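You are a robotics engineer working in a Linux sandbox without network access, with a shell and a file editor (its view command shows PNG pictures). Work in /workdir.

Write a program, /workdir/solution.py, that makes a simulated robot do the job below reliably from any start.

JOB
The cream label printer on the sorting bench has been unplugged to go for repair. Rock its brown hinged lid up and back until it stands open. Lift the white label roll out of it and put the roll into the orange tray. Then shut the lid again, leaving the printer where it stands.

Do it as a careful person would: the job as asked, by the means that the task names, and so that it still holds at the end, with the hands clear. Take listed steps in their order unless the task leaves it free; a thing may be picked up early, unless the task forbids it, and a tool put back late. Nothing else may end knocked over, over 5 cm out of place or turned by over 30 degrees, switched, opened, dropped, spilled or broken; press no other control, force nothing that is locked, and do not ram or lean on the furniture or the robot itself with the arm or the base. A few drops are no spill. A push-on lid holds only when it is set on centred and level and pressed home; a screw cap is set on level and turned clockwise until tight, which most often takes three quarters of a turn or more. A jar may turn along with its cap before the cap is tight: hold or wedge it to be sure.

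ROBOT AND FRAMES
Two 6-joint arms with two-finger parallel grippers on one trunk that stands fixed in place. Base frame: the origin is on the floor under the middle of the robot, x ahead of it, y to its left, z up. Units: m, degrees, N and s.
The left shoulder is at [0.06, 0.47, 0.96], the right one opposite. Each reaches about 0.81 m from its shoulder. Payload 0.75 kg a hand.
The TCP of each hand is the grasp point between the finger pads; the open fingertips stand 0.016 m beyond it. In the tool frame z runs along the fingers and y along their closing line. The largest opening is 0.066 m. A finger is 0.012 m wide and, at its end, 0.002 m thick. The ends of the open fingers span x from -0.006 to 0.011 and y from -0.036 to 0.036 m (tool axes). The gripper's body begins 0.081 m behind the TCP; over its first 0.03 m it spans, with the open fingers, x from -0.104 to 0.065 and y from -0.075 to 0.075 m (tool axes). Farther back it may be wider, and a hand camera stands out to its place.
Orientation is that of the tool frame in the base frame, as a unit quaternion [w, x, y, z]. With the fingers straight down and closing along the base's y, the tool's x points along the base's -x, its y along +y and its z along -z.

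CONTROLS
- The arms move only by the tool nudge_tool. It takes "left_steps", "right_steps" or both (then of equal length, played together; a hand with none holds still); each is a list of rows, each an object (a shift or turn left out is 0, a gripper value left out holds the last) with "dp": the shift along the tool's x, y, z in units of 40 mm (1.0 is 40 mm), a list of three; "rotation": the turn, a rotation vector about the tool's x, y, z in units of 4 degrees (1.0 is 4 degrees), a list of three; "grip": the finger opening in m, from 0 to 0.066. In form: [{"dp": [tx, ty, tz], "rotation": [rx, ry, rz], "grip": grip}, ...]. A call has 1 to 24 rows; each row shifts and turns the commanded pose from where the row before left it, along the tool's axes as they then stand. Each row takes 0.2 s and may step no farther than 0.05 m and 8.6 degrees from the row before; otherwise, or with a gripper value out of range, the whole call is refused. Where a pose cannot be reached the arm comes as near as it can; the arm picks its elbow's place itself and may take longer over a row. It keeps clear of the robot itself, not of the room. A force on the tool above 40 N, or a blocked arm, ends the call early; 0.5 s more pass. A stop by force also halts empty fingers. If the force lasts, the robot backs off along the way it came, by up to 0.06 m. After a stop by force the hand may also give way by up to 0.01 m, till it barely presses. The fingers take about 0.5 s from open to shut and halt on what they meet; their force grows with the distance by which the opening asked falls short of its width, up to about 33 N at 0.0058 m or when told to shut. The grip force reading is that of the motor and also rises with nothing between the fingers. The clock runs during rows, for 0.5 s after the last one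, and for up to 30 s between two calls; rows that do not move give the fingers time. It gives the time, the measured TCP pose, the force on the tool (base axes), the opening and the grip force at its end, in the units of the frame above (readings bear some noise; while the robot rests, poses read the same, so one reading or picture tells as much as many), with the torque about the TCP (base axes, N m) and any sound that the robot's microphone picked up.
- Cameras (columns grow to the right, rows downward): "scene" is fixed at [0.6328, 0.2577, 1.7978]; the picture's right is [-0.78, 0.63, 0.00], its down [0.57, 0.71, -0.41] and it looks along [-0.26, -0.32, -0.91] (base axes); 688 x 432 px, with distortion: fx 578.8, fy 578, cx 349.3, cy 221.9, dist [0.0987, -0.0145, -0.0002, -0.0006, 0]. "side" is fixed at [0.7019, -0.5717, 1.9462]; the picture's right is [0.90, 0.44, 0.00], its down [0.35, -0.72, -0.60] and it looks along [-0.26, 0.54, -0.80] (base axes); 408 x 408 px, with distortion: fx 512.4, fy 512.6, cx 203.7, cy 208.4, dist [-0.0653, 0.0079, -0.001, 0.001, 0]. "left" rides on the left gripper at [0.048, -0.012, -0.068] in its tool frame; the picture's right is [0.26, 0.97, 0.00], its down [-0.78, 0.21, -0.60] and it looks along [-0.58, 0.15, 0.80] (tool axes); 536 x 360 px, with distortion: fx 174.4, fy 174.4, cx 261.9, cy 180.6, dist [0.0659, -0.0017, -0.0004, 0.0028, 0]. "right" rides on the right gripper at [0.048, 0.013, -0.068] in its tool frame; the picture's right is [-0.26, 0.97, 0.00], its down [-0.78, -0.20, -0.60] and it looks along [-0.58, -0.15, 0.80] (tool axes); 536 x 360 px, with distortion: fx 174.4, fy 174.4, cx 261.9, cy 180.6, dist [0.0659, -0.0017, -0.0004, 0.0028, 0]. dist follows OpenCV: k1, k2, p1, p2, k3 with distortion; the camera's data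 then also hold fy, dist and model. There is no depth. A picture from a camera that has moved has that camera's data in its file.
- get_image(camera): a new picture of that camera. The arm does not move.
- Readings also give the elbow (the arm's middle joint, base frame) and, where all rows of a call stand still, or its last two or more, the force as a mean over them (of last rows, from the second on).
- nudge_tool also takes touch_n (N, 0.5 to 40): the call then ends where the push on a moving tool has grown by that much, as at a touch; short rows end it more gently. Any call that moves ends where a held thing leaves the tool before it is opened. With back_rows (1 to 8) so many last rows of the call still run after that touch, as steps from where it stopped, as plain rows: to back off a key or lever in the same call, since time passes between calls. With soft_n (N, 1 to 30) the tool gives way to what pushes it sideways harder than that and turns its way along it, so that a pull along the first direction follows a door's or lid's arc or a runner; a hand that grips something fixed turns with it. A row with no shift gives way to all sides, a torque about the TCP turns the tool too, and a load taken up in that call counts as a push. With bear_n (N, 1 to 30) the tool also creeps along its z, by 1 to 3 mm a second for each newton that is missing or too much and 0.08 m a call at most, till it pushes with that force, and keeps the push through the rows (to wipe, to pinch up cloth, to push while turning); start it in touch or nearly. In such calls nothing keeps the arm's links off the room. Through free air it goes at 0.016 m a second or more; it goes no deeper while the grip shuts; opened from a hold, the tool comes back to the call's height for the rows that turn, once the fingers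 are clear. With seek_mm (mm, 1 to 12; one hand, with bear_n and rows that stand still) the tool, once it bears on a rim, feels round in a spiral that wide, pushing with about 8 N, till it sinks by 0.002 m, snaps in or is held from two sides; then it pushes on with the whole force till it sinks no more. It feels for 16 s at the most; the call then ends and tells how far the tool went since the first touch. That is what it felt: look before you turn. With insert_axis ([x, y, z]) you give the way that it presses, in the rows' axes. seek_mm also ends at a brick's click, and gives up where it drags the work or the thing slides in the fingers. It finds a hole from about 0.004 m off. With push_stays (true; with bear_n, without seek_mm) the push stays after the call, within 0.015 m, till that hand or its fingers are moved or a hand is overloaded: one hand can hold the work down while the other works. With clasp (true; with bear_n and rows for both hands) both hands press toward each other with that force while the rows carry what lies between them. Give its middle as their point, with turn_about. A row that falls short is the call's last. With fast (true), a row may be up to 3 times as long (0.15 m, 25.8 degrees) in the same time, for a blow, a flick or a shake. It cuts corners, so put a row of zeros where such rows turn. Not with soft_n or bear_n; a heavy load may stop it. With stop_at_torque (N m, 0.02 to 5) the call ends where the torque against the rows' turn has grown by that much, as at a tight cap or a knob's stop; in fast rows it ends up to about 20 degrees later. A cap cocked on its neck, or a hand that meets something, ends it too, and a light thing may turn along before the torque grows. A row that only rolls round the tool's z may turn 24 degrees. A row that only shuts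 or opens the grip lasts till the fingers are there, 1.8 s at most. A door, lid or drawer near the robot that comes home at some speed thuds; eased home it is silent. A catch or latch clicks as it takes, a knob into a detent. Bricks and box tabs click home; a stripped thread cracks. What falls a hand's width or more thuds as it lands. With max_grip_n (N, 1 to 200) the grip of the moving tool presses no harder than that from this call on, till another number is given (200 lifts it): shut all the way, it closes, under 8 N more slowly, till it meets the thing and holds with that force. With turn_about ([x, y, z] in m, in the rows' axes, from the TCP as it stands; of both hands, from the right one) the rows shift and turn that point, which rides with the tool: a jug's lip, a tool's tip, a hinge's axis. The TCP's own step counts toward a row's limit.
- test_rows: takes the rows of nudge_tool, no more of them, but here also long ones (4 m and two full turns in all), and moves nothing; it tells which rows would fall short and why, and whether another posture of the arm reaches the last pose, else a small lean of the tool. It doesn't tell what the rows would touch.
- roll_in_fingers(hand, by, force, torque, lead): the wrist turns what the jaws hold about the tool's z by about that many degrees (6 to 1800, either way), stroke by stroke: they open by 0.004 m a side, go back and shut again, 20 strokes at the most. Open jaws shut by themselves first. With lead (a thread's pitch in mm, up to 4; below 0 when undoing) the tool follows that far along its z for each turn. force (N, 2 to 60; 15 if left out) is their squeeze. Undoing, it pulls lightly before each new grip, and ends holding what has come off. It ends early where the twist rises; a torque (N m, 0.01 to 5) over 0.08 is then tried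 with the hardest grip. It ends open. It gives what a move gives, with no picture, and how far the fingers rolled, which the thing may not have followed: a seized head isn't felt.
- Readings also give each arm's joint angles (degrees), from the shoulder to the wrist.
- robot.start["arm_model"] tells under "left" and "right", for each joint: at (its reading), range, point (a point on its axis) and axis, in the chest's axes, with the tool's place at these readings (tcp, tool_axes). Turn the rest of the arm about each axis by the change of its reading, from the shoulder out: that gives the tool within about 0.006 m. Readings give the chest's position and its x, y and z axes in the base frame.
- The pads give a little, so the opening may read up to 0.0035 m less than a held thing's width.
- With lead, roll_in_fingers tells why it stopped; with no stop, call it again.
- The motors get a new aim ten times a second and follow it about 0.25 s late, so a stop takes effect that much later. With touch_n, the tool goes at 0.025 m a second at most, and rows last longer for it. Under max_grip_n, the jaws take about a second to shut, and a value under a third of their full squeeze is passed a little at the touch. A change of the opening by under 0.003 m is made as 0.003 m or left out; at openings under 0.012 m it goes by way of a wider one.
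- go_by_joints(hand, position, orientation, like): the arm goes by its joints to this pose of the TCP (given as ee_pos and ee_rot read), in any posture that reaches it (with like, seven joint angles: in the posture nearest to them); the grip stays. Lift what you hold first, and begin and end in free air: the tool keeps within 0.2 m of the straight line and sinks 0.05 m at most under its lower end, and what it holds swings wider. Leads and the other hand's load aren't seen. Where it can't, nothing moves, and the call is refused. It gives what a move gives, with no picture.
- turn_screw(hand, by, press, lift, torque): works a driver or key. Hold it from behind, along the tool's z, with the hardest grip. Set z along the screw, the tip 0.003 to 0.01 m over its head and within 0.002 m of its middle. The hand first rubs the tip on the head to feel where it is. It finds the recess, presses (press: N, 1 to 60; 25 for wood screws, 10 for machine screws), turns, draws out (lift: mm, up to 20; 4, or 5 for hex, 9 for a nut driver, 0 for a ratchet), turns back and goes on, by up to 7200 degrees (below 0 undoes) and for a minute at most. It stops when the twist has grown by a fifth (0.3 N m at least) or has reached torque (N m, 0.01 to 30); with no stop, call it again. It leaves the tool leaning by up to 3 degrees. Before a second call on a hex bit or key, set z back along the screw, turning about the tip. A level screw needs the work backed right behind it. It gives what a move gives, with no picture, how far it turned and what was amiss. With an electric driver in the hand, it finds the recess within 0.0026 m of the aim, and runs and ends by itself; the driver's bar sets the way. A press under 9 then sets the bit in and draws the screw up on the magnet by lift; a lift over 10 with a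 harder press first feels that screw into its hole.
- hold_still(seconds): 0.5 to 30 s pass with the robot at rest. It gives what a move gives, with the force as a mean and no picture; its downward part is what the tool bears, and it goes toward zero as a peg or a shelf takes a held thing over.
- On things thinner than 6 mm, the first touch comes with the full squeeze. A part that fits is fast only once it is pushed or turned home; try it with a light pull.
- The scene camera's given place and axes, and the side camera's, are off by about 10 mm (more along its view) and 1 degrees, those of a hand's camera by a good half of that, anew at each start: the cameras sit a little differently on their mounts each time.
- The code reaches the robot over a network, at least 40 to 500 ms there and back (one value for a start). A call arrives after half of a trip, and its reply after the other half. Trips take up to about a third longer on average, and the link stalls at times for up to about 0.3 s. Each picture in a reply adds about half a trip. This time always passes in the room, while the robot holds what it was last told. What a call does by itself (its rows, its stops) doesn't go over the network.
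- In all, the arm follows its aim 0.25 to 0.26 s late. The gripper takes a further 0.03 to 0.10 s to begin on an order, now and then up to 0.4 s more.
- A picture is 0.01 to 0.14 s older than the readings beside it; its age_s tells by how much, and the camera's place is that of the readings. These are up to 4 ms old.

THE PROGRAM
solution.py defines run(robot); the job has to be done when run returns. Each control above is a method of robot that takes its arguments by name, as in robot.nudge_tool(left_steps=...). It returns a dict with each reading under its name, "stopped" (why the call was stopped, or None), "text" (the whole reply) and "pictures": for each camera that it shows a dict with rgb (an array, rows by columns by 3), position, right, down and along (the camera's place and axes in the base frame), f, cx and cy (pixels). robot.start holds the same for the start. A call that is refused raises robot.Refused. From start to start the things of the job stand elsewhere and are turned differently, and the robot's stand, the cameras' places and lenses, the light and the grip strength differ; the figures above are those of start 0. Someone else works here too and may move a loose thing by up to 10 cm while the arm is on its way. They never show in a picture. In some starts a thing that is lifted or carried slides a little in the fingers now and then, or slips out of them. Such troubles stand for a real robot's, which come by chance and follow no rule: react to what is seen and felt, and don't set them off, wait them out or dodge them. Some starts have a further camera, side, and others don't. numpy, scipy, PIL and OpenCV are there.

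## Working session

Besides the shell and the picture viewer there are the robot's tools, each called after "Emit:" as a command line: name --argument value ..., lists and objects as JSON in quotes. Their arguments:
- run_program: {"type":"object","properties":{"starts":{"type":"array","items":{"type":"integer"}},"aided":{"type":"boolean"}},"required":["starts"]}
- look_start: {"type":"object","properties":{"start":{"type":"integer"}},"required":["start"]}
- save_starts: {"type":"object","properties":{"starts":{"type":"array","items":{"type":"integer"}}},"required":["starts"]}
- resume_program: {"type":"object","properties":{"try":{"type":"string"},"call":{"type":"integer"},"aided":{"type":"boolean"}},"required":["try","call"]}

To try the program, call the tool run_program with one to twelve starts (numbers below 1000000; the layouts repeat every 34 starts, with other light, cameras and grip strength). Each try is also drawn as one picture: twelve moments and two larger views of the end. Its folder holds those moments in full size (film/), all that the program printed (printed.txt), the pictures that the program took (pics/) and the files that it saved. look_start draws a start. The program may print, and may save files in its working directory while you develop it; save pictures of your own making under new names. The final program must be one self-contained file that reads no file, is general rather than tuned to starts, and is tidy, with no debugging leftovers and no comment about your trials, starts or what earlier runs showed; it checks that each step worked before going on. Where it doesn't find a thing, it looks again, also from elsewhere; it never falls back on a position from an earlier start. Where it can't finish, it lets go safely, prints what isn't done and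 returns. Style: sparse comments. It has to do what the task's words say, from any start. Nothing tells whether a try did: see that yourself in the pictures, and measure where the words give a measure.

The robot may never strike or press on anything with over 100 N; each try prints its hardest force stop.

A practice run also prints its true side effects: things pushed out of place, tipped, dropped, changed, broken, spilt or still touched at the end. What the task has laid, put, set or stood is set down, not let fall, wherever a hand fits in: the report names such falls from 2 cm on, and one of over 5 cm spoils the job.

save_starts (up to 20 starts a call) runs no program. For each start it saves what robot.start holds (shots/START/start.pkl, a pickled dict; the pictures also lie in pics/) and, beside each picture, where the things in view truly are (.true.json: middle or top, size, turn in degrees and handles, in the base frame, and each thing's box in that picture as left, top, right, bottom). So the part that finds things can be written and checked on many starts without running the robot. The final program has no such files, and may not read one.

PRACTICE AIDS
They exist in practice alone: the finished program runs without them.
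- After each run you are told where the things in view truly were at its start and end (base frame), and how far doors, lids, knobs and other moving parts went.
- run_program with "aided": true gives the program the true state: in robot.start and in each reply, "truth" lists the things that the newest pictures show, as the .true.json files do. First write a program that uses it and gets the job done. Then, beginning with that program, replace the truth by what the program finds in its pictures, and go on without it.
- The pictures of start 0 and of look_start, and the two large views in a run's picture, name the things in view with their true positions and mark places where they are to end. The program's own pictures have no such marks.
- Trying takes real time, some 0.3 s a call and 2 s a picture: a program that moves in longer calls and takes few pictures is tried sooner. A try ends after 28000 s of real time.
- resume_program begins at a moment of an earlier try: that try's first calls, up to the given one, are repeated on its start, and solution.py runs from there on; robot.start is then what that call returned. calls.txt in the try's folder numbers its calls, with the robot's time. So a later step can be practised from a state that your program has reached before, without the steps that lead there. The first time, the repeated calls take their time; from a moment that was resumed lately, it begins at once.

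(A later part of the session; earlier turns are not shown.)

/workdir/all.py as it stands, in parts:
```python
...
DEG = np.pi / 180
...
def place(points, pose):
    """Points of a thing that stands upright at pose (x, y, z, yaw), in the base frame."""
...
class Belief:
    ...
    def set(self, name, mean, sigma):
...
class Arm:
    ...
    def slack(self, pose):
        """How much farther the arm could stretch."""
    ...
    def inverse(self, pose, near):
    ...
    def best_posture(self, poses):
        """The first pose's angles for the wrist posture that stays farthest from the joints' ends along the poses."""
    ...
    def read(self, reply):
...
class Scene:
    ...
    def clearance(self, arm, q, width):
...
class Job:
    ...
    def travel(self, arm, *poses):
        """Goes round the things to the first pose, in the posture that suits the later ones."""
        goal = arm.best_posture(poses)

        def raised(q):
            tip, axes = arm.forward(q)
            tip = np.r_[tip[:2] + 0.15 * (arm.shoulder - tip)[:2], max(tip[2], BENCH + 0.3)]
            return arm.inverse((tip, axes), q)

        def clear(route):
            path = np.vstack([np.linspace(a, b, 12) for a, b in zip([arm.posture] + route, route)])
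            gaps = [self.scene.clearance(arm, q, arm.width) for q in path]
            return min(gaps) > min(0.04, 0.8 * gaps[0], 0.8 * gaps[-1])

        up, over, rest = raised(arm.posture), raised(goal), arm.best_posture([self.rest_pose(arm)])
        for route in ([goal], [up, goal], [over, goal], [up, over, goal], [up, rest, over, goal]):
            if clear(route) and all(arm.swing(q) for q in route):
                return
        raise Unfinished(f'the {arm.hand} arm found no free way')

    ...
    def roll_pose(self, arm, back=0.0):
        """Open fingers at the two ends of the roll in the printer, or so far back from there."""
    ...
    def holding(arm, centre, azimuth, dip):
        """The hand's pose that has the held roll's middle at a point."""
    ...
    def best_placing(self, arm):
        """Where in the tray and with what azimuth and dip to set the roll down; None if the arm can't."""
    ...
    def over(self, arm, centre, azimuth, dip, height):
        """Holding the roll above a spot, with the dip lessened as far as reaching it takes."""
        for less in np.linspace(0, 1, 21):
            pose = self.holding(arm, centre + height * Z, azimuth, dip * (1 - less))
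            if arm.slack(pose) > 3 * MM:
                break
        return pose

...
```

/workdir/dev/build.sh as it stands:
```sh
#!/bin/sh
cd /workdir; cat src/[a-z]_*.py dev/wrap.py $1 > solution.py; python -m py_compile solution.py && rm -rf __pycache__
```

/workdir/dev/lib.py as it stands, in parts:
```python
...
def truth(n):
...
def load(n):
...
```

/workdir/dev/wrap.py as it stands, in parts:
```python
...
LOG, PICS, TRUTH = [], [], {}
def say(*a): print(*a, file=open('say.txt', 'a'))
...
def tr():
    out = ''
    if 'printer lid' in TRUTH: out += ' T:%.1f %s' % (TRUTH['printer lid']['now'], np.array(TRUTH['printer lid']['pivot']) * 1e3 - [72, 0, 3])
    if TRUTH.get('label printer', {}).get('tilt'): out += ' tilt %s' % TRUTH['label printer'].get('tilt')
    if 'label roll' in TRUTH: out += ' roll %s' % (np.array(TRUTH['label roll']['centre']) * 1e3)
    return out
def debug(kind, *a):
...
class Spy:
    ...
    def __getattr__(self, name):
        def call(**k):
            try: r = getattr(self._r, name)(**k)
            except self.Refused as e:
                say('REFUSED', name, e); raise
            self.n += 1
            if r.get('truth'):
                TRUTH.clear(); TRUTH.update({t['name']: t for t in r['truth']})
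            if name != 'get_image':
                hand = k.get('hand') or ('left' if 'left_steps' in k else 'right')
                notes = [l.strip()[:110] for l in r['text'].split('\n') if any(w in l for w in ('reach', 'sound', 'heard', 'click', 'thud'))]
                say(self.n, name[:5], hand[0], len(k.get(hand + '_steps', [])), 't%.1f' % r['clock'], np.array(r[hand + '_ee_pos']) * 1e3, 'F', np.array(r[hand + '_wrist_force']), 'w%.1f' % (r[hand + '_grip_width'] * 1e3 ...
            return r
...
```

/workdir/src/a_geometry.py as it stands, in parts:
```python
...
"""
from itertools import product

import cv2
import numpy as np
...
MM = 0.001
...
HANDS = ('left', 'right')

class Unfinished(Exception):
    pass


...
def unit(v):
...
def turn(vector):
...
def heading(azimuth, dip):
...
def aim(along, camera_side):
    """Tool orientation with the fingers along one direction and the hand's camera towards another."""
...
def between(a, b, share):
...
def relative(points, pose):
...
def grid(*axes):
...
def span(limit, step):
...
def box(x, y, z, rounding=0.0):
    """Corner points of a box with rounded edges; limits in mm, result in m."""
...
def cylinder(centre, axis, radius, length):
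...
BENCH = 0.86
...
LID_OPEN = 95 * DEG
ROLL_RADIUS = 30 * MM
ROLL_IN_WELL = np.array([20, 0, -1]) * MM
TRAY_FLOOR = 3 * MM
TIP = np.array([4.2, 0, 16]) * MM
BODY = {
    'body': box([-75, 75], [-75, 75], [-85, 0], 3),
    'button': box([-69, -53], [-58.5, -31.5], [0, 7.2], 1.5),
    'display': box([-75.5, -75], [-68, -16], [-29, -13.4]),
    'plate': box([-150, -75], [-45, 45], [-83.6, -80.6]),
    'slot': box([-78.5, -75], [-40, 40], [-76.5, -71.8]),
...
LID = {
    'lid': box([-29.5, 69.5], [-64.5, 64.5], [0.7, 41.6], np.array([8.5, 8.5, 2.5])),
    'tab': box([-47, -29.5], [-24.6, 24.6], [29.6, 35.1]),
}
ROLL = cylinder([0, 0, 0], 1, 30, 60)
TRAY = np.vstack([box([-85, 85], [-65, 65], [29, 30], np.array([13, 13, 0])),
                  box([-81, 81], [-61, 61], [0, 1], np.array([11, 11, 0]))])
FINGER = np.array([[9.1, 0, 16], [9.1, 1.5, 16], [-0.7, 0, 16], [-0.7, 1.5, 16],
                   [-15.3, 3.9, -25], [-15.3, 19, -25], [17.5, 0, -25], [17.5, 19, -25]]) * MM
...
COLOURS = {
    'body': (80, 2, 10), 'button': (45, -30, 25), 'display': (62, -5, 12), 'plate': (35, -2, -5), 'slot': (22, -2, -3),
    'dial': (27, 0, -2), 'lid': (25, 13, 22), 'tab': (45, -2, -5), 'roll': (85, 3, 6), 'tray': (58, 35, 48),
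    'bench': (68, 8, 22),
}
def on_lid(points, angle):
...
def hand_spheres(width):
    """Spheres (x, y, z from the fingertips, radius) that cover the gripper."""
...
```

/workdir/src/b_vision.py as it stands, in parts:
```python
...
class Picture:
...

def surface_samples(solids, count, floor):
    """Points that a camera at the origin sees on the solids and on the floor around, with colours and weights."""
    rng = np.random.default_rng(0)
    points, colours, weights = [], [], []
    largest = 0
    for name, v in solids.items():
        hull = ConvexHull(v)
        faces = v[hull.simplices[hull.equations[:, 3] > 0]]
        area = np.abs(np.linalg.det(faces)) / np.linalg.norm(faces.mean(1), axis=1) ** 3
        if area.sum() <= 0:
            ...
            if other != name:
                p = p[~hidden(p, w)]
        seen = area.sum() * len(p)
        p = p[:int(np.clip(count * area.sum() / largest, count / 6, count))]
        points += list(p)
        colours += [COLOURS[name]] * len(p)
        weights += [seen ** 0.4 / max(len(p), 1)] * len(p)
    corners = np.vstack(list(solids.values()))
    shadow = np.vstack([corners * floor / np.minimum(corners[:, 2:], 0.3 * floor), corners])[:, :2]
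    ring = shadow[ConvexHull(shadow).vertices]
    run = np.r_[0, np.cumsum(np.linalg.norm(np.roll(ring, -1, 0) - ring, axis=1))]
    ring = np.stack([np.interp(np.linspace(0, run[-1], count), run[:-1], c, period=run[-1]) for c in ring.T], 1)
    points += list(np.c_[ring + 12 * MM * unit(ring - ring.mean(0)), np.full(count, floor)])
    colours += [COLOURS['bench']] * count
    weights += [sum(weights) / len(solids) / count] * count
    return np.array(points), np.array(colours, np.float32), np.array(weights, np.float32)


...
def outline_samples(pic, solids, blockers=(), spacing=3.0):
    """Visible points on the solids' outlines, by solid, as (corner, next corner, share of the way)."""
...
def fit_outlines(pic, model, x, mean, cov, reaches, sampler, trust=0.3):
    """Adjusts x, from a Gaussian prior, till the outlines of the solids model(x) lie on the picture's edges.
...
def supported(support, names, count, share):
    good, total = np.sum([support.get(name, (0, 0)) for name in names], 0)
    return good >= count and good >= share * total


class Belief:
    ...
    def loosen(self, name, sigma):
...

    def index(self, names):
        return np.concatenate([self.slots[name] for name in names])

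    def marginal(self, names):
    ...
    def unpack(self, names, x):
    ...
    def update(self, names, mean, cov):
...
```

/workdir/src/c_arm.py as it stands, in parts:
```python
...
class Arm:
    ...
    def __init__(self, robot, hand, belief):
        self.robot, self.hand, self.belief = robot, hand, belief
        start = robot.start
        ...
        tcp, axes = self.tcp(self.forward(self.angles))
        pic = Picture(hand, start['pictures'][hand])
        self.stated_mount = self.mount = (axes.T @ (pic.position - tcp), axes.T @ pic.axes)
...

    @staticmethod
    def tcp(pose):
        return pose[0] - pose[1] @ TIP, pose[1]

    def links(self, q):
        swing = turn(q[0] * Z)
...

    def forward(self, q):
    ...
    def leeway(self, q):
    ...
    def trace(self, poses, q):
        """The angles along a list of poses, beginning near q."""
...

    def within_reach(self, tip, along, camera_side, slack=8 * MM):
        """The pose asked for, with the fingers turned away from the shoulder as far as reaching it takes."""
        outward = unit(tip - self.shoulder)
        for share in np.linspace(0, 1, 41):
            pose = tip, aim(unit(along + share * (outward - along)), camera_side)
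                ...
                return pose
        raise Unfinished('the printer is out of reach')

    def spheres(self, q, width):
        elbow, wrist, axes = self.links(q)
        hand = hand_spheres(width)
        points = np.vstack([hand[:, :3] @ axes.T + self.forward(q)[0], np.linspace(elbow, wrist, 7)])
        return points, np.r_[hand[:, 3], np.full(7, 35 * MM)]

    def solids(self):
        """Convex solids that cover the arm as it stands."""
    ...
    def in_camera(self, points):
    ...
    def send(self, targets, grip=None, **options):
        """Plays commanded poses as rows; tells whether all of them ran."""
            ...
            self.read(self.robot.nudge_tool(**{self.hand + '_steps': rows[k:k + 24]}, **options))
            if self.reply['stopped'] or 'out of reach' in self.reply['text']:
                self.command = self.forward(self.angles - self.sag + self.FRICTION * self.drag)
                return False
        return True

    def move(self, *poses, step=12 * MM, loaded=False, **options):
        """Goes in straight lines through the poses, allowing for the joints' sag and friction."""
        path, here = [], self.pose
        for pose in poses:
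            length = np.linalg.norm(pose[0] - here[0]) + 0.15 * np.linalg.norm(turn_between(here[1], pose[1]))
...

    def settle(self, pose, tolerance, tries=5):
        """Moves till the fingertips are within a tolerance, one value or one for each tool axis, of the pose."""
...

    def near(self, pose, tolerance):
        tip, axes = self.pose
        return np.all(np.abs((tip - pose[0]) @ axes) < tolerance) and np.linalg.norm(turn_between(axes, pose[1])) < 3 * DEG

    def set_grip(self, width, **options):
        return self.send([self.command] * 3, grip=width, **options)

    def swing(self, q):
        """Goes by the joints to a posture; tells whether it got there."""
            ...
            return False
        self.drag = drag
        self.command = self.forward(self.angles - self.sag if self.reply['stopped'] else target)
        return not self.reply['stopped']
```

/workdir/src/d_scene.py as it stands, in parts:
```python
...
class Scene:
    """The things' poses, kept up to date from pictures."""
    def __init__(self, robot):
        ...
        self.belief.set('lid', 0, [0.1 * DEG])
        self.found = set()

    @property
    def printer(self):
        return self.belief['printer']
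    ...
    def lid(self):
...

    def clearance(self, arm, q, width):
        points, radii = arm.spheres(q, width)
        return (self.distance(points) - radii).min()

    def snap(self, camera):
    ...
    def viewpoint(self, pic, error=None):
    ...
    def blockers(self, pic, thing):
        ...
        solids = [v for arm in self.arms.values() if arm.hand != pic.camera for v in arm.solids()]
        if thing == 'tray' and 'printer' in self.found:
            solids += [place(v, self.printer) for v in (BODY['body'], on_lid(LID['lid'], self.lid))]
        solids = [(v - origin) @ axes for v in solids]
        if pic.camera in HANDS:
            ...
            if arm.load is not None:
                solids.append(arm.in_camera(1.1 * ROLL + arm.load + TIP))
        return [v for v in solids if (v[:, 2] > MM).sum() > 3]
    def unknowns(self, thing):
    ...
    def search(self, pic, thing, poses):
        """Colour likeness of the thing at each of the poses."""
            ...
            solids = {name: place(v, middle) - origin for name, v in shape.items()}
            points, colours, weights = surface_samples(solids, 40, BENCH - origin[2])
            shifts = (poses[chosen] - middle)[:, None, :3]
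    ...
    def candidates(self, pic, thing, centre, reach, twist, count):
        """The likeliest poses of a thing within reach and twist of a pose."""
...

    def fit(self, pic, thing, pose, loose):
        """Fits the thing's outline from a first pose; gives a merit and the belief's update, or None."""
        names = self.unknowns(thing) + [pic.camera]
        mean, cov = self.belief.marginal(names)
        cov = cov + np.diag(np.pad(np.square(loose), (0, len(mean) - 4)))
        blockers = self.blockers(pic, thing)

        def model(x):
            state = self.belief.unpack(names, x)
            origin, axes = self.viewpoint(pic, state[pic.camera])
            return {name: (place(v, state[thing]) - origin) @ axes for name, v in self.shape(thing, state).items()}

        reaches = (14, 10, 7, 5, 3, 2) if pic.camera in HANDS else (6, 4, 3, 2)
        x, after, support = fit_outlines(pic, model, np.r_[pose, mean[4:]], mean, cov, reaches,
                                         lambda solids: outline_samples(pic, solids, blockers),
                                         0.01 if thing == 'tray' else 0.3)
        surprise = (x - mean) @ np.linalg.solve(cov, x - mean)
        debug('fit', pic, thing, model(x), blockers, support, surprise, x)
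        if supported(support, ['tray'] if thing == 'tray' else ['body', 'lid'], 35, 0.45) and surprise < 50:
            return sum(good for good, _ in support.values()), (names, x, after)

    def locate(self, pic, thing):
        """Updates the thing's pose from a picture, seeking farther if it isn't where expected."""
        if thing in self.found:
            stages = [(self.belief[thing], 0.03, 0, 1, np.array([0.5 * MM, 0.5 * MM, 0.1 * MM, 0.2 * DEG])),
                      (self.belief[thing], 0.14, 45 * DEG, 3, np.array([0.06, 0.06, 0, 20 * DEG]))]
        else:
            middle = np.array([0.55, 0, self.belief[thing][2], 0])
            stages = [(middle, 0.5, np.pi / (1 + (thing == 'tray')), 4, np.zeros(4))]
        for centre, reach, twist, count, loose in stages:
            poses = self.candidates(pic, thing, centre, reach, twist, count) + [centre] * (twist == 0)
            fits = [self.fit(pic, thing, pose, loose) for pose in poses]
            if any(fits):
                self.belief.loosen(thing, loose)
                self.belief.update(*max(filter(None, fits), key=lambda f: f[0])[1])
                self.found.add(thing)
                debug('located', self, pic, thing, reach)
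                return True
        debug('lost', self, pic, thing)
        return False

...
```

View /workdir/pics/a.jpg

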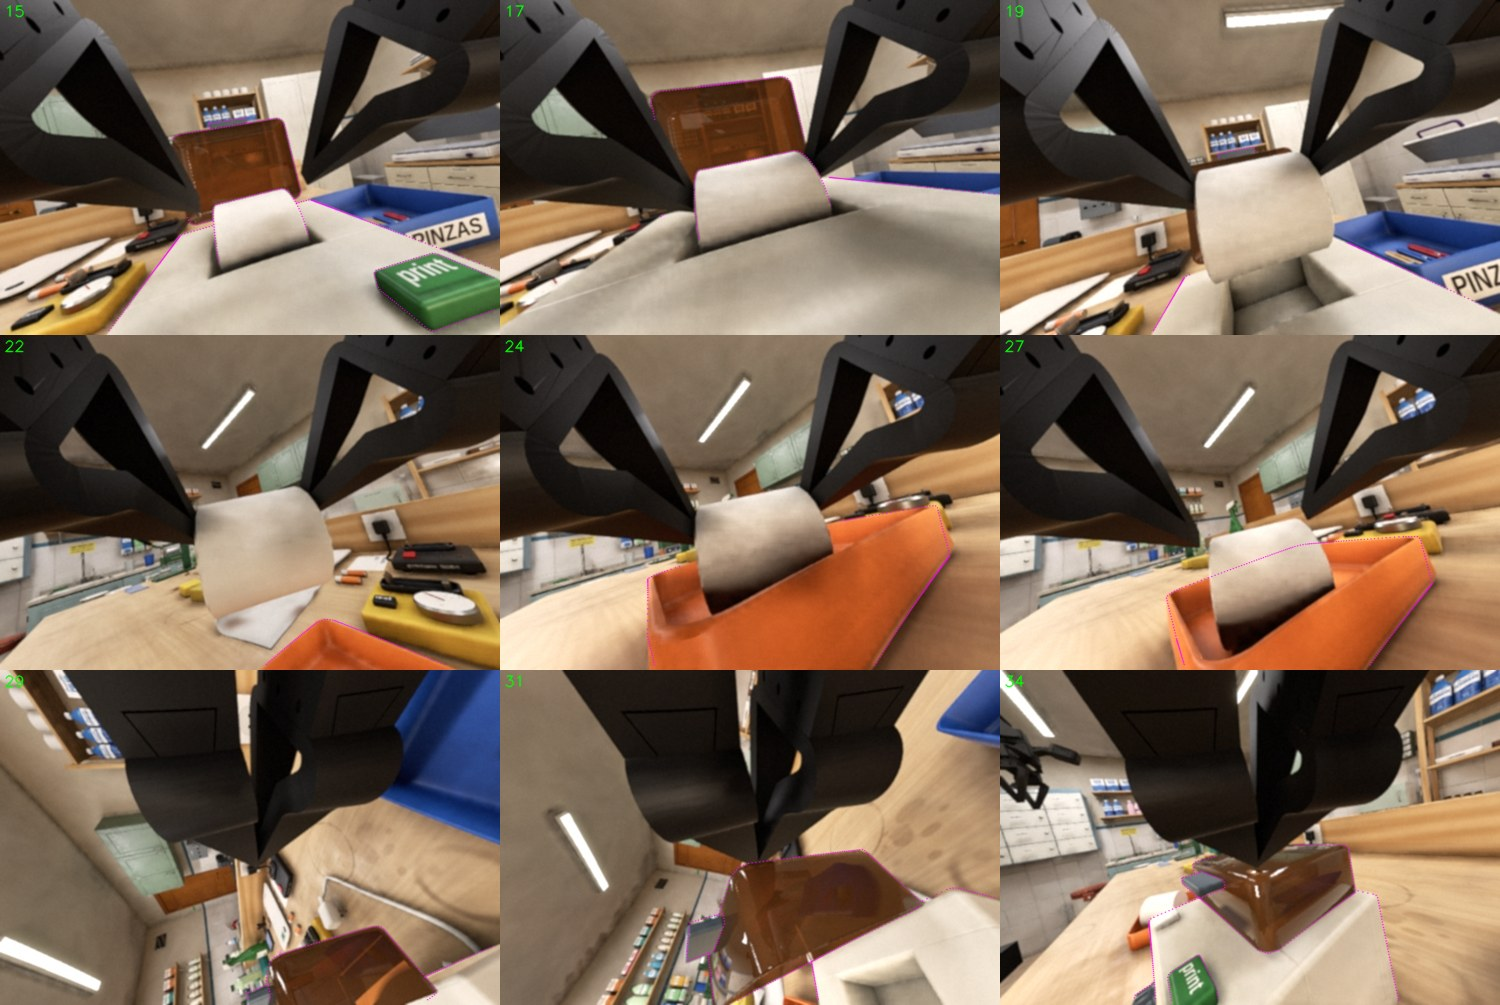

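```bash
cd /workdir && grep -h -o "out of reach.*" runs/00[3-7]*/say.txt runs/00[3-7]*/printed.txt | head -3; cat > dev/t_place.py <<'EOF'
exec(open('/workdir/dev/lib.py').read())
rob=load(0); J=Job(rob); S=J.scene
for n in range(34):
    P,T=truth(n); S.belief.set('printer',P,[1e-3]*4); S.belief.set('tray',T,[1e-3]*4); S.belief.set('lid',95*DEG,[1e-3])
    S.belief.set('well',[.024,0,-.001,0],[1e-3]*4)
    out=f'{n:2d} {P[:2]*1e3} {T[:2]*1e3}'
    for arm in S.arms.values():
        g=J.roll_pose(arm); arm.load=(place(S.belief['well'][:3],P)-g[0])@g[1]
        if arm.slack(g)<0: continue
        arm.angles=arm.best_posture([g]); sp=J.best_placing(arm)
        out+=f' | {arm.hand} grasp slack {arm.slack(g)*1e3:.0f} '
        if sp:
            p=J.holding(arm,*sp); out+=f'place slack {arm.slack(p)*1e3:.0f} gap {S.clearance(arm,arm.inverse(p,arm.posture),0.066)*1e3:.0f} dip {sp[2]/DEG:.0f}'
        else: out+='NONE'
    print(out)
EOF
OMP_NUM_THREADS=1 python dev/t_place.py
```

```text
out of reach, approached as far as the arm can: row 3 (row 3: joint 5 at its end (1 is at the shoulder); short by 0.031 m and 0.0 degrees)
 0 [545. -80.] [529. 181.] | right grasp slack 73 place slack 21 gap 12 dip 25
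 1 [545. -80.] [477. 140.] | right grasp slack 73 place slack 40 gap 20 dip 32
 2 [595. -30.] [580. 155.] | right grasp slack 5 NONE
 3 [545. -80.] [510. 137.] | right grasp slack 73 place slack 32 gap 14 dip 32
 4 [545. -80.] [397. 153.] | right grasp slack 73 place slack 39 gap 19 dip 40
 5 [545.  20.] [458. 310.] | left grasp slack 28 place slack 205 gap 21 dip 50
 6 [545.  20.] [493. 244.] | left grasp slack 28 place slack 156 gap 21 dip 50
 7 [545. -30.] [538. 174.] | right grasp slack 36 NONE
 8 [ 595. -130.] [516. 178.] | right grasp slack 74 place slack 34 gap 14 dip 25
 9 [545.  20.] [451. 350.] | left grasp slack 28 place slack 229 gap 21 dip 50
10 [545. -80.] [435. 166.] | right grasp slack 73 place slack 31 gap 19 dip 40
11 [545.  20.] [457. 317.] | left grasp slack 28 place slack 204 gap 22 dip 60
12 [545. -80.] [458. 247.] | right grasp slack 73 place slack 21 gap 10 dip 25
13 [545. -80.] [457. 207.] | right grasp slack 73 place slack 27 gap 13 dip 25
14 [545. -80.] [409. 145.] | right grasp slack 73 place slack 40 gap 19 dip 40
15 [545. -30.] [473. 158.] | right grasp slack 36 place slack 35 gap 14 dip 32
16 [ 545. -180.] [535.  86.] | right grasp slack 142 place slack 37 gap 19 dip 40
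17 [545.  20.] [444. 295.] | left grasp slack 28 place slack 237 gap 25 dip 60
18 [545.  20.] [460. 322.] | left grasp slack 28 place slack 268 gap 21 dip 50
19 [545. -80.] [432. 231.] | right grasp slack 73 place slack 39 gap 12 dip 25
20 [545.  20.] [428. 248.] | left grasp slack 28 place slack 194 gap 23 dip 50
21 [ 595. -130.] [478.  80.] | right grasp slack 74 place slack 75 gap 19 dip 40
22 [545.  20.] [456. 279.] | left grasp slack 28 place slack 187 gap 23 dip 50
23 [545.  20.] [454. 304.] | left grasp slack 28 place slack 278 gap 23 dip 50
24 [ 545. -180.] [437. 126.] | right grasp slack 142 place slack 44 gap 19 dip 40
25 [545.  20.] [516. 281.] | left grasp slack 28 place slack 140 gap 21 dip 60
26 [545.  20.] [508. 275.] | left grasp slack 28 place slack 160 gap 25 dip 60
27 [545.  20.] [563. 251.] | left grasp slack 28 place slack 106 gap 25 dip 60
28 [545. -80.] [471. 152.] | right grasp slack 73 place slack 31 gap 22 dip 32
29 [545.  20.] [549. 233.] | left grasp slack 28 place slack 170 gap 23 dip 50
30 [545.  20.] [469. 315.] | left grasp slack 28 place slack 194 gap 25 dip 60
31 [ 545. -180.] [435. 109.] | right grasp slack 142 place slack 87 gap 22 dip 32
32 [545. -30.] [463. 176.] | right grasp slack 36 place slack 23 gap 16 dip 32
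33 [545.  20.] [438. 240.] | left grasp slack 28 place slack 197 gap 21 dip 50
```

```bash
cd /workdir && python - <<'EOF'
s=open('src/a_geometry.py').read()
s=s.replace("from itertools import product\n\n","")
s=s.replace('''class Unfinished(Exception):
    pass
''','''class Setback(Exception):
    """A step went otherwise than planned and has to be begun again."""


class Unfinished(Exception):
    """The job can't be carried on."""
''')
s=s.replace("TRAY_FLOOR = 3 * MM","TRAY_FLOOR = 4 * MM\nTRAY_INSIDE = np.array([80, 60]) * MM\nWIDE_OPEN = 66 * MM")
s=s.replace("ROLL_IN_WELL = np.array([20, 0, -1]) * MM","ROLL_IN_WELL = np.array([22, 0, -1, 0]) * MM")
s=s.replace("ROLL = cylinder([0, 0, 0], 1, 30, 60)","ROLL = cylinder([0, 0, 0], 1, 30, 60)\nROLL_ON_END = cylinder([0, 0, 0], 2, 30, 60)")
open('src/a_geometry.py','w').write(s)

s=open('src/b_vision.py').read()
s=s.replace('''def surface_samples(solids, count, floor):
    """Points that a camera at the origin sees on the solids and on the floor around, with colours and weights."""''','''def surface_samples(solids, count):
    """Points that a camera at the origin sees on the solids and just around them, with colours and weights."""''')
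a=s.index("    shadow = np.vstack"); b=s.index("    colours += [COLOURS['bench']]")
s=s[:a]+'''    depth = np.linalg.norm(corners.mean(0))
    view = aim(corners.mean(0) / depth, np.array([0.1, 1, 0.1]))
    corners = corners @ view
    flat = depth * corners[:, :2] / np.maximum(corners[:, 2:], 0.2 * depth)
    ring = flat[ConvexHull(flat).vertices]
    run = np.r_[0, np.cumsum(np.linalg.norm(np.roll(ring, -1, 0) - ring, axis=1))]
    ring = np.stack([np.interp(np.linspace(0, run[-1], count), run[:-1], c, period=run[-1]) for c in ring.T], 1)
    points += list(np.c_[ring + 10 * MM * unit(ring - ring.mean(0)), np.full(count, depth)] @ view.T)
'''+s[b:]
s=s.replace('''    def index(self, names):''','''    def forget(self, name):
        self.slots.pop(name, None)

    def index(self, names):''')
open('src/b_vision.py','w').write(s)

s=open('src/c_arm.py').read()
s=s.replace('''            if self.reply['stopped'] or 'out of reach' in self.reply['text']:
                self.command = self.forward(self.angles - self.sag + self.FRICTION * self.drag)
                return False
        return True
''','''            if self.reply['stopped'] or 'out of reach' in self.reply['text']:
                self.recover_command()
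                return False
        return True

    def recover_command(self):
        lag = 0 if 'commanded pose is now the measured' in self.reply['text'] else self.sag - self.FRICTION * self.drag
        self.command = self.forward(self.angles - lag)
''')
s=s.replace('''        self.drag = drag
        self.command = self.forward(self.angles - self.sag if self.reply['stopped'] else target)
        return not self.reply['stopped']''','''        self.drag, self.command = drag, self.forward(target)
        if self.reply['stopped']:
            self.recover_command()
        return not self.reply['stopped']''')
s=s.replace('''    def within_reach(self, tip, along, camera_side, slack=8 * MM):
        """The pose asked for, with the fingers turned away from the shoulder as far as reaching it takes."""
        outward = unit(tip - self.shoulder)
''','''    def within_reach(self, tip, along, camera_side):
        """The pose asked for, with the fingers turned away from the shoulder as far as reaching it takes."""
        outward = unit(tip - self.shoulder)
        slack = np.clip(0.4 * self.slack((tip, aim(outward, camera_side))), 4 * MM, 25 * MM)
''')
s=s.replace("raise Unfinished('the printer is out of reach')","raise Setback('the printer is out of reach')")
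s=s.replace('''    def spheres(self, q, width):
        elbow, wrist, axes = self.links(q)
        hand = hand_spheres(width)
''','''    def spheres(self, q, width, load=None):
        elbow, wrist, axes = self.links(q)
        hand = hand_spheres(width)
        if load is not None:
            hand = np.vstack([hand, np.c_[ROLL[::2] + load, np.zeros(len(ROLL) // 2)]])
''')
a=s.index("    def settle"); b=s.index("    def near")
s=s[:a]+'''    def settle(self, pose, tolerance, tries=4):
        """Moves till the fingertips are within a tolerance (mm, along the tool's axes) of the pose."""
        for _ in range(tries):
            if self.near(pose, tolerance):
                break
            self.move(pose)
            self.check_load()
        return self.near(pose, tolerance)

'''+s[b:]
s=s.replace("@ axes) < tolerance)","@ axes) < np.multiply(tolerance, MM))")
s=s.replace('''    def set_grip(self, width, **options):
        return self.send([self.command] * 3, grip=width, **options)
''','''    def set_grip(self, width):
        self.send([self.command] * 3, grip=width)

    def check_load(self):
        if self.load is not None and self.reply['stopped']:
            self.set_grip(0)
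        if self.load is not None and self.width < 0.05:
            self.load = None
            raise Setback('the roll is not in the fingers')
''')
open('src/c_arm.py','w').write(s)

s=open('src/d_scene.py').read()
s=s.replace('''        self.found = set()
''','''        self.found = set()
        self.roll_shape = ROLL
        self.before = {}
''')
s=s.replace('''    def clearance(self, arm, q, width):
        points, radii = arm.spheres(q, width)
''','''    def clearance(self, arm, q, width, load=None):
        points, radii = arm.spheres(q, width, load)
''')
s=s.replace('''        if thing == 'tray' and 'printer' in self.found:
            solids += [place(v, self.printer) for v in (BODY['body'], on_lid(LID['lid'], self.lid))]
''','''        if thing != 'printer' and 'printer' in self.found:
            solids += [place(v, self.printer) for v in (BODY['body'], on_lid(LID['lid'], self.lid))]
        if thing == 'roll':
            solids += [place(v, self.tray) for v in TRAY_WALLS]
        elif 'roll' in self.found:
            solids.append(place(1.2 * self.roll_shape, self.belief['roll']))
''')
s=s.replace("solids.append(arm.in_camera(1.1 * ROLL + arm.load + TIP))","solids.append(arm.in_camera(1.15 * ROLL + arm.load + TIP))")
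s=s.replace('''    @staticmethod
    def shape(thing, state):
        if thing == 'tray':
            return {'tray': TRAY}
''','''    def shape(self, thing, state):
        if thing != 'printer':
            return {thing: TRAY if thing == 'tray' else self.roll_shape}
''')
s=s.replace("surface_samples(solids, 40, BENCH - origin[2])","surface_samples(solids, 40)")
a=s.index("    def fit(")
s=s[:a]+'''    def fit(self, pic, thing, pose, loose):
        """Fits the thing's outline from a first pose; gives a merit and the belief's update, or None."""
        names = self.unknowns(thing) + [pic.camera]
        mean, cov = self.belief.marginal(names)
        cov = cov + np.diag(np.pad(np.square(loose), (0, len(mean) - 4)))
        blockers = self.blockers(pic, thing)

        def model(x):
            state = self.belief.unpack(names, x)
            origin, axes = self.viewpoint(pic, state[pic.camera])
            return {name: (place(v, state[thing]) - origin) @ axes for name, v in self.shape(thing, state).items()}

        reaches = (14, 10, 7, 5, 3, 2) if pic.camera in HANDS else (6, 4, 3, 2)
        x, after, support = fit_outlines(pic, model, np.r_[pose, mean[4:]], mean, cov, reaches,
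                                         lambda solids: outline_samples(pic, solids, blockers),
                                         0.01 if thing == 'tray' else 0.3)
        surprise = (x - mean) @ np.linalg.solve(cov, x - mean)
        debug('fit', pic, thing, model(x), blockers, support, surprise, x)
        if thing == 'printer':
            matches = supported(support, ['body', 'lid'], 35, 0.5) and supported(support, ['lid', 'tab'], -10, 0.5)
        else:
            matches = supported(support, [thing], 30 if thing == 'tray' else 14, 0.45)
        if matches and surprise < 50:
            return sum(good for good, _ in support.values()), (names, x, after, support)

    def adopt(self, pic, thing, poses, loose):
        fits = [fit for fit in (self.fit(pic, thing, pose, loose) for pose in poses) if fit]
        if fits:
            names, x, cov, self.support = max(fits, key=lambda fit: fit[0])[1]
            self.belief.loosen(thing, loose)
            self.belief.update(names, x, cov)
            self.found.add(thing)
            debug('located', self, pic, thing, 0.14 if loose[0] > 0.01 else 0)
        return bool(fits)

    def locate_near(self, pic, thing):
        pose = self.belief[thing]
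        loose = [2 * MM, 2 * MM, 0.5 * MM, DEG] if thing == 'roll' else [0.5 * MM, 0.5 * MM, 0.1 * MM, 0.2 * DEG]
        return self.adopt(pic, thing, self.candidates(pic, thing, pose, 0.03, 0, 1) + [pose], loose)

    def locate_lid(self, pic):
        """Tries the lid at all of its angles."""
        mean, cov = self.belief.marginal(['lid'])
        poses = self.printer + grid(span(0.016, 0.008), span(0.016, 0.008), [0], [0])
        angles, scores = np.linspace(0, LID_OPEN, 11), []
        for angle in angles:
            self.belief.set('lid', angle, [6 * DEG])
            scores.append(self.search(pic, 'printer', poses).max())
        for k in np.argsort(scores)[:-4:-1]:
            self.belief.set('lid', angles[k], [6 * DEG])
            if scores[k] > 0.3 and self.locate_near(pic, 'printer'):
                return True
        self.belief.set('lid', mean, np.sqrt(cov[0]))
        return False

    def locate(self, pic, thing):
        """Updates the thing's pose from a picture, seeking farther if it isn't where expected."""
        pose = self.belief[thing]
        if thing not in self.found:
            poses = self.candidates(pic, thing, np.r_[0.55, 0, pose[2], 0], 0.5, np.pi / (1 + (thing == 'tray')), 4)
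            return self.adopt(pic, thing, poses, np.zeros(4))
        return (self.locate_near(pic, thing)
                or self.adopt(pic, thing, self.candidates(pic, thing, pose, 0.14, 45 * DEG, 3), [0.06, 0.06, 0, 20 * DEG])
                or thing == 'printer' and self.locate_lid(pic) or debug('lost', self, pic, thing))

    def look(self, camera, thing):
        return self.locate(self.snap(camera), thing)

    def roll_in_tray(self):
        local = relative(self.belief['roll'][:3], self.tray)
        return np.all(np.abs(local[:2]) < TRAY_INSIDE - 15 * MM) and local[2] < TRAY_FLOOR + ROLL_RADIUS + 10 * MM
'''
open('src/d_scene.py','w').write(s)
s=open('src/a_geometry.py').read()
s=s.replace("FINGER = np.array(","TRAY_WALLS = [box(*limits, [0, 31]) for side in (-1, 1) for limits in\n              ((sorted([80 * side, 86 * side]), [-66, 66]), ([-86, 86], sorted([60 * side, 66 * side])))]\nFINGER = np.array(")
open('src/a_geometry.py','w').write(s)
s=open('src/b_vision.py').read()
s=s.replace('''    return good >= count and good >= share * total''','''    return good >= count and good + 5 >= share * total''')
open('src/b_vision.py','w').write(s)
s=open('src/d_scene.py').read()
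s=s.replace("['lid', 'tab'], -10, 0.5)","['lid', 'tab'], 0, 0.55)")
open('src/d_scene.py','w').write(s)
EOF
cat > src/e_job.py <<'EOF'


# ---------------------------------------------------------------- the job

def rest_pose(arm):
    return arm.shoulder + [0.24, 0, 0.21], aim(-Z, -X)


def holding(load, centre, azimuth, dip):
    """The hand's pose, with its camera underneath, that has the roll's middle at a point."""
    axes = aim(heading(azimuth, dip), -heading(azimuth, dip - np.pi / 2))
    return centre - axes @ load, axes


def back_from(pose, distance):
    return pose[0] - distance * pose[1][:, 2], pose[1]


class Job:
    def __init__(self, robot):
        self.robot, self.scene = robot, Scene(robot)
        self.belief, self.arms = self.scene.belief, self.scene.arms
        self.to_do = ['open the lid', 'put the roll into the tray', 'shut the lid']

    def other(self, arm):
        return self.arms[HANDS[arm.hand == 'left']]

    # Getting about

    def is_clear(self, arm, path, margin):
        gaps = [self.scene.clearance(arm, q, arm.width, arm.load) for q in path]
        return min(gaps) > min(margin, 0.7 * gaps[0], 0.7 * gaps[-1])

    @staticmethod
    def raised(arm, pose):
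        tip, axes = pose
        return np.r_[tip[:2] + 0.15 * (arm.shoulder - tip)[:2], max(tip[2], BENCH + 0.3)], axes

    def travel(self, arm, *poses):
        """Goes round the things to the first pose, in the posture that suits the later ones."""
        goal = arm.best_posture(poses)
        for _ in range(2):
            up, over = (arm.inverse(self.raised(arm, arm.forward(q)), q) for q in (arm.posture, goal))
            rest = arm.best_posture([rest_pose(arm)])
            for route in ([goal], [up, goal], [over, goal], [up, over, goal], [up, rest, over, goal]):
                path = np.vstack([np.linspace(a, b, 12) for a, b in zip([arm.posture] + route, route)])
                if self.is_clear(arm, path, 0.04) and all(arm.swing(q) for q in route):
                    return
        raise Setback(f'the {arm.hand} arm found no free way')

    def carry(self, arm, goal):
        """Takes the held roll to a pose in straight lines."""
        up, over = self.raised(arm, arm.pose), self.raised(arm, goal)
        for route in ([goal], [up, goal], [over, goal], [up, over, goal]):
            poses = [between(a, b, t) for a, b in zip([arm.pose] + route, route) for t in np.linspace(0, 1, 12)]
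            if self.is_clear(arm, arm.trace(poses, arm.posture), 0.02):
                if all(arm.settle(pose, 15) for pose in route):
                    return
                break
        raise Setback(f'the {arm.hand} arm could not carry the roll there')

    def back_off(self, arm):
        if self.scene.clearance(arm, arm.posture, arm.width, arm.load) < 0.06:
            tip, axes = arm.pose
            way = unit(Z + 0.3 * unit(arm.shoulder - tip)) if arm.load is not None else unit(0.15 * Z - axes[:, 2])
            arm.move((tip + 0.08 * way, axes))

    def park(self, arm):
        if np.linalg.norm(arm.pose[0] - rest_pose(arm)[0]) > 0.05:
            self.travel(arm, rest_pose(arm))

    # Looking

    def watch(self, arm, thing):
        """Looks from the hand at a thing that ought to be where it was."""
        before = self.belief[thing][:2]
        if not self.scene.look(arm.hand, thing):
            raise Setback(f'lost sight of the {thing}')
        if np.linalg.norm(self.belief[thing][:2] - before) > 0.025:
            raise Setback(f'the {thing} has moved')

    def find(self, thing):
        """Seeks a thing with the fixed cameras, then with the hands' cameras over the bench."""
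        for _ in range(2):
            if any([self.scene.look(camera, thing) for camera in self.scene.cameras]):
                return
            for arm in self.arms.values():
                self.park(arm)
        for arm in self.arms.values():
            for y in (0.1, 0.3):
                self.travel(arm, (np.array([0.4, y * arm.side, BENCH + 0.3]), aim(heading(0, 80 * DEG), -X)))
                if self.scene.look(arm.hand, thing):
                    return
            self.park(arm)
        raise Setback(f'the {thing} was not found')

    def survey(self):
        for camera in self.scene.cameras:
            pic = self.scene.before[camera] = Picture(camera, self.robot.start['pictures'][camera])
            for thing in ('printer', 'tray'):
                self.scene.locate(pic, thing)

    def face_printer(self):
        """Brings the nearer hand in front of the printer and looks at it; gives that arm."""
        scene = self.scene
        for azimuth in (15, 30, 0, 15):
            if 'printer' not in scene.found:
                self.find('printer')
            arm = min(self.arms.values(), key=lambda a: np.linalg.norm(a.shoulder - scene.printer[:3]))
            self.park(self.other(arm))
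            before, yaw = scene.printer, scene.printer[3] - arm.side * azimuth * DEG
            self.travel(arm, (before[:3] - 0.15 * heading(yaw, 0) + 0.125 * Z, aim(heading(yaw, 58 * DEG), -Z)))
            if not scene.look(arm.hand, 'printer'):
                self.find('printer')
            elif np.linalg.norm(scene.printer[:2] - before[:2]) < 0.04:
                return arm
        raise Setback('got no clear view of the printer')

    # The lid

    def tab_pose(self, arm, point, angle=0.0):
        """The fingers one above the other, with their tips at a point (mm) that rides with the lid."""
        printer = self.scene.printer
        dip = np.interp(angle / DEG, [0, 30, 95], [15, 12, 27]) * DEG
        tip = place(on_lid(np.array(point) * MM, angle), printer)
        return arm.within_reach(tip, heading(printer[3] - 4 * DEG * arm.side, dip), -arm.side * Y)

    def open_lid(self):
        scene, arm = self.scene, self.face_printer()
        if scene.lid > LID_OPEN - 7 * DEG:
            return
        angle = max(scene.lid, 0)
        arm.set_grip(0)
        way = [self.tab_pose(arm, [-38, 0, 26], a) for a in np.linspace(angle, LID_OPEN, 4)]
        self.travel(arm, back_from(self.tab_pose(arm, [-38, 0, 30], angle), 0.1), *way)
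        for back, tolerance in ((0.06, 6), (0.025, 3), (0, 3)):
            self.watch(arm, 'printer')
            if not arm.settle(back_from(self.tab_pose(arm, [-38, 0, 12], angle), back), [6, tolerance, 4]):
                debug('unsettled', back)
        self.watch(arm, 'printer')
        if scene.lid < 6 * DEG:
            # Spreading the fingers between the body and the tab frees the catch without tipping the printer.
            arm.send([arm.command] * 8, grip=np.linspace(5, 40, 8) * MM)
            self.belief.set('lid', 10 * DEG, [6 * DEG])
            self.watch(arm, 'printer')
            arm.set_grip(0)
            if scene.lid < 4 * DEG:
                raise Setback('the catch did not give')
        lead = 0
        for _ in range(6):
            arc = np.linspace(scene.lid, min(scene.lid + 30 * DEG, LID_OPEN) + lead, 8)
            arm.move(*[self.tab_pose(arm, [-39, 0, 26], a) for a in arc[1:]], loaded=True)
            self.belief.set('lid', min(arc[-1], LID_OPEN), [6 * DEG])
            self.watch(arm, 'printer')
            if scene.lid > LID_OPEN - 2.5 * DEG:
                break
            lead = np.clip(arc[-1] - scene.lid, 0, 10 * DEG)
        tip, axes = arm.pose
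        arm.move((tip + [-0.008, 0, 0.012], axes), back_from((tip, axes), 0.1))
        self.belief.loosen('lid', 2 * DEG)
        self.watch(arm, 'printer')
        if scene.lid < LID_OPEN - 7 * DEG:
            raise Setback('the lid does not stand open')

    def hook_pose(self, arm, angle, above, aside=48):
        """Shut fingers that reach in from the side over the lid's top, so many mm from the plane of its rim."""
        printer, share = self.scene.printer, np.clip(angle / LID_OPEN, 0, 1)
        tip = place(on_lid(np.array([-15, aside * arm.side, above]) * MM, angle), printer)
        along = heading(printer[3] - arm.side * (65 + 15 * share) * DEG, (40 - 35 * share) * DEG)
        return arm.within_reach(tip, along, -turn(printer[3] * Z) @ turn(angle * Y) @ Z)

    def shut_lid(self):
        scene, arm = self.scene, self.face_printer()
        angle = scene.lid
        arm.set_grip(0)
        way = [self.hook_pose(arm, a, 50) for a in np.linspace(angle, 0, 4)]
        self.travel(arm, self.hook_pose(arm, angle, 72, 125), *way)
        for aside in (85, 48):
            self.watch(arm, 'printer')
            arm.settle(self.hook_pose(arm, angle, 72, aside), [7, 12, 7])
        self.watch(arm, 'printer')
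        while angle > 0:
            arc = np.linspace(angle, max(angle - 25 * DEG, 0), 7)
            arm.move(*[self.hook_pose(arm, a, 48) for a in arc[1:]], loaded=True)
            angle = arc[-1]
            self.belief.set('lid', angle + 3 * DEG, [6 * DEG])
            self.watch(arm, 'printer')
            if scene.lid > angle + 20 * DEG:
                raise Setback('the lid did not follow')
        for depth in range(38, -40, -9):
            if scene.lid < 0.5 * DEG and depth < 38:
                break
            arm.move(self.hook_pose(arm, 0, depth), step=6 * MM, loaded=True)
            self.belief.set('lid', DEG, [2 * DEG])
            self.watch(arm, 'printer')
        arm.move(self.hook_pose(arm, 0, 70), self.hook_pose(arm, 0, 100, 110))
        self.belief.set('lid', DEG, [3 * DEG])
        self.watch(arm, 'printer')
        if scene.lid > DEG:
            raise Setback('the lid has not caught')

    # The roll

    def grasp(self, arm, thing, target):
        """Slides the open fingers over the roll's ends, by sight, and shuts them; target() gives the pose."""
        for back, across in ((0.085, 5), (0.045, 2), (0.028, 1.3)):
            arm.settle(back_from(target(), back), [4, across, 4])
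            self.watch(arm, thing)
        for _ in range(4):
            if arm.near(back_from(target(), 0.028), [5, 1.6, 6]):
                break
            arm.settle(back_from(target(), 0.028), [4, 1.3, 4], 2)
            self.watch(arm, thing)
        arm.move(target(), step=7 * MM)
        self.watch(arm, thing)
        if not arm.settle(target(), [4, 3.5, 4], 2) and not arm.near(target(), [7, 5, 8]):
            raise Setback('the fingers did not get round the roll')
        arm.set_grip(0)
        if abs(arm.width - 2 * ROLL_RADIUS) > 5 * MM:
            arm.set_grip(WIDE_OPEN)
            raise Setback('the fingers did not get the roll')

    def take_from_printer(self, arm):
        scene = self.scene

        def centre():
            return place(self.belief['well'][:3], scene.printer)

        def target(short, high, dip):
            return holding(np.array([high, 0, short]) * MM, centre(), scene.printer[3] + self.belief['well'][3], dip * DEG)

        grips = [(9, 8, 37), (12, 8, 34), (15, 8, 31)]
        grip = next((g for g in grips if arm.slack(target(*g)) > 18 * MM), grips[-1])
        arm.set_grip(WIDE_OPEN)
        self.grasp(arm, 'printer', lambda: target(*grip))
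        tip, axes = arm.pose
        start, yaw = centre(), scene.printer[3]
        arm.load = (start - tip) @ axes * [1, 0, 1]
        self.belief.forget('well')
        arm.move(*[holding(arm.load, start + turn(yaw * Z) @ shift * MM, yaw, dip * DEG)
                   for shift, dip in (([-2, 0, 25], grip[2] - 3), ([-8, 0, 50], 27), ([-30, 0, 68], 27))], step=8 * MM)
        arm.check_load()

    def best_placing(self, arm, load, least_slack):
        """Where in the tray, and with what azimuth and dip, to set the roll down; None if the arm can't."""
        scene, options = self.scene, []
        outward = scene.tray[:2] - arm.shoulder[:2]
        for azimuth, dip in grid(np.arctan2(outward[1], outward[0]) + span(60 * DEG, 10 * DEG), np.array([25, 32, 40, 50, 60]) * DEG):
            room = TRAY_INSIDE - np.abs(place(ROLL, np.array([0, 0, 0, azimuth - scene.tray[3]]))[:, :2]).max(0)
            for spot in grid([-1, -0.5, 0, 0.5, 1], [-1, 0, 1]) * (room - 10 * MM):
                centre = place(np.r_[spot, TRAY_FLOOR + ROLL_RADIUS], scene.tray)
                pose = holding(load, centre, azimuth, dip)
                slack = arm.slack(pose)
                if slack < least_slack:
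                    continue
                q = arm.inverse(pose, arm.posture)
                gap = min(scene.clearance(arm, q, WIDE_OPEN), (room - np.abs(spot)).min())
                if gap > 8 * MM and arm.leeway(q) > 5 * DEG:
                    merit = min(gap, 20 * MM) + 0.4 * min(slack, 40 * MM) - 2 * MM * np.abs(q - arm.posture).sum()
                    options.append((merit, centre, azimuth, dip))
        return max(options, key=lambda option: option[0])[1:] if options else None

    def hand_over(self, giver):
        """The other hand takes the roll by its ends from the opposite side."""
        scene, taker, options = self.scene, self.other(giver), []
        load, dip = np.array([0, 0, 9]) * MM, 12 * DEG
        for x, y, azimuth in grid([0.4, 0.44, 0.48, 0.52], span(0.2, 0.04), -giver.side * np.array([70, 90]) * DEG):
            centre = np.array([x, y, BENCH + 0.19])
            poses = holding(giver.load, centre, azimuth, dip), holding(load, centre, azimuth + np.pi, dip)
            slack = min(giver.slack(poses[0]), taker.slack(poses[1]))
            gap = min(scene.clearance(giver, giver.inverse(poses[0], giver.posture), WIDE_OPEN, giver.load),
                      scene.clearance(taker, taker.best_posture(poses[1:]), WIDE_OPEN))
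            merit = min(slack, 0.07) + 3 * min(gap, 0.03) - 0.2 * np.linalg.norm(centre - scene.tray[:3])
            options.append((merit, poses[0], azimuth))
        _, pose, azimuth = max(options, key=lambda option: option[0])
        self.carry(giver, pose)
        tip, axes = giver.pose
        self.belief.set('roll', np.r_[tip + axes @ giver.load, azimuth], [8 * MM] * 3 + [3 * DEG])
        scene.found.add('roll')

        def target():
            roll = self.belief['roll']
            return holding(load, roll[:3], roll[3] + np.pi, dip)

        taker.set_grip(WIDE_OPEN)
        self.travel(taker, back_from(target(), 0.16), target())
        try:
            taker.settle(back_from(target(), 0.12), 8)
            scene.look(taker.hand, 'roll')
            self.grasp(taker, 'roll', target)
        except Setback:
            taker.move(back_from(taker.pose, 0.1))
            self.park(taker)
            raise
        finally:
            scene.found.discard('roll')
        tip, axes = taker.pose
        taker.load = (self.belief['roll'][:3] - tip) @ axes * [1, 0, 1]
        giver.set_grip(WIDE_OPEN)
        giver.load = None
        giver.move(back_from(giver.pose, 0.04), back_from(giver.pose, 0.12))
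        self.park(giver)
        return taker

    @staticmethod
    def over(arm, centre, azimuth, dip, height):
        """Holding the roll above a spot, with the dip lessened as far as reaching it takes."""
        poses = [holding(arm.load, centre + height * Z, azimuth, d) for d in np.linspace(dip, dip - 4 * height, 12)]
        return next((pose for pose in poses if arm.slack(pose) > 25 * MM), max(poses, key=arm.slack))

    def set_down(self, arm, spot):
        scene, tray = self.scene, self.scene.tray

        def over(height):
            return self.over(arm, spot[0] + scene.tray[:3] - tray[:3], *spot[1:], height)

        def tray_stays():
            pic = scene.snap(arm.hand)
            seen = scene.locate(pic, 'tray') or any(scene.look(camera, 'tray') for camera in scene.cameras)
            if not seen or np.linalg.norm(scene.tray[:2] - tray[:2]) > 0.03 or abs(scene.tray[3] - tray[3]) > 6 * DEG:
                raise Setback('the tray is not where it was')

        self.carry(arm, over(0.12))
        tray_stays()
        arm.settle(over(0.05), [8, 5, 8])
        tray_stays()
        rest = over(0)[0][2]
        for depth in (4, 10, 16, 22):
            arm.move(over(-depth * MM), step=5 * MM, loaded=True)
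            arm.check_load()
            if arm.pose[0][2] < rest + 3 * MM:
                break
        tray_stays()
        tip, axes = arm.pose
        self.belief.set('roll', np.r_[tip + axes @ arm.load, spot[1]], [10 * MM, 10 * MM, 3 * MM, 5 * DEG])
        arm.set_grip(WIDE_OPEN)
        arm.load = None
        scene.found.add('roll')
        way = unit(Z - axes[:, 2])
        arm.move((tip + 0.04 * way, axes), step=7 * MM)
        self.travel(arm, holding(np.array([40, 0, 110]) * MM, self.belief['roll'][:3], spot[1], 45 * DEG))
        pic = scene.snap(arm.hand)
        scene.locate(pic, 'tray')
        if not (scene.locate(pic, 'roll') and scene.roll_in_tray()):
            raise Setback('the roll was not seen in the tray')

    def move_roll(self):
        scene = self.scene
        arm = next((arm for arm in self.arms.values() if arm.load is not None), None)
        if arm is None:
            if 'tray' not in scene.found:
                self.find('tray')
            self.belief.set('well', ROLL_IN_WELL, [5 * MM, 2.5 * MM, 1.5 * MM, 2 * DEG])
            arm = self.face_printer()
            if not supported(scene.support, ['roll'], 12, 0.6):
                self.belief.forget('well')
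                for camera in scene.cameras:
                    scene.snap(camera)
                raise Unfinished('the roll is not in the printer')
            self.take_from_printer(arm)
        for camera in scene.cameras:
            scene.look(camera, 'tray')
        spot = self.best_placing(arm, arm.load, 20 * MM)
        if spot is None:
            arm = self.hand_over(arm)
            spot = self.best_placing(arm, arm.load, 8 * MM)
        if spot is None:
            raise Setback('the tray is out of reach')
        self.set_down(arm, spot)

    # The whole

    def attempt(self, step, tries):
        for _ in range(tries):
            try:
                return step()
            except Setback as trouble:
                reason = str(trouble)
                debug('setback', reason)
                for arm in self.arms.values():
                    self.back_off(arm)
        raise Unfinished(reason)

    def run(self):
        self.survey()
        for step, tries in ((self.open_lid, 5), (self.move_roll, 8), (self.shut_lid, 5)):
            self.attempt(step, tries)
            self.to_do.pop(0)
        for arm in self.arms.values():
            self.park(arm)


def run(robot):
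    job = Job(robot)
    try:
        job.run()
    except (Unfinished, Setback) as trouble:
        print(f'Not done: {"; ".join(job.to_do)} ({trouble})')
EOF
python - <<'EOF'
s=open('/workdir/src/e_job.py').read()
s=s.replace("axes = aim(heading(azimuth, dip), -heading(azimuth, dip - np.pi / 2))","axes = aim(heading(azimuth, dip), heading(azimuth, dip + np.pi / 2))")
open('/workdir/src/e_job.py','w').write(s)
s=open('/workdir/dev/wrap.py').read()
s=s.replace("r['stopped'] or '', *notes)","r['stopped'] or '', *notes, ('|'.join(l for l in r['text'].split('\\n') if ':' not in l[:22])[:300] if r['stopped'] else ''))")
s=s.replace("    if 'label roll' in TRUTH:","    if 'lost property tray' in TRUTH: out += ' tray %s' % (np.array(TRUTH['lost property tray']['centre'][:2]) * 1e3)\n    if 'label roll' in TRUTH:")
open('/workdir/dev/wrap.py','w').write(s)
EOF
dev/build.sh
cat > dev/sum.sh <<'EOF'
#!/bin/sh
# short digest of runs
for d in /workdir/runs/$1*; do echo "== $(basename $d) $(grep -c . $d/say.txt) lines, $(tail -1 $d/say.txt | cut -c1-9)"; grep -E "^#|lost|WIDE|stopped|REFUSED|Error|reach|thud|tilt" $d/say.txt | sed 's/  */ /g' | cut -c1-${2:-190} | head -${3:-14}; done
EOF
chmod +x dev/sum.sh
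```

```text
(no output)
```

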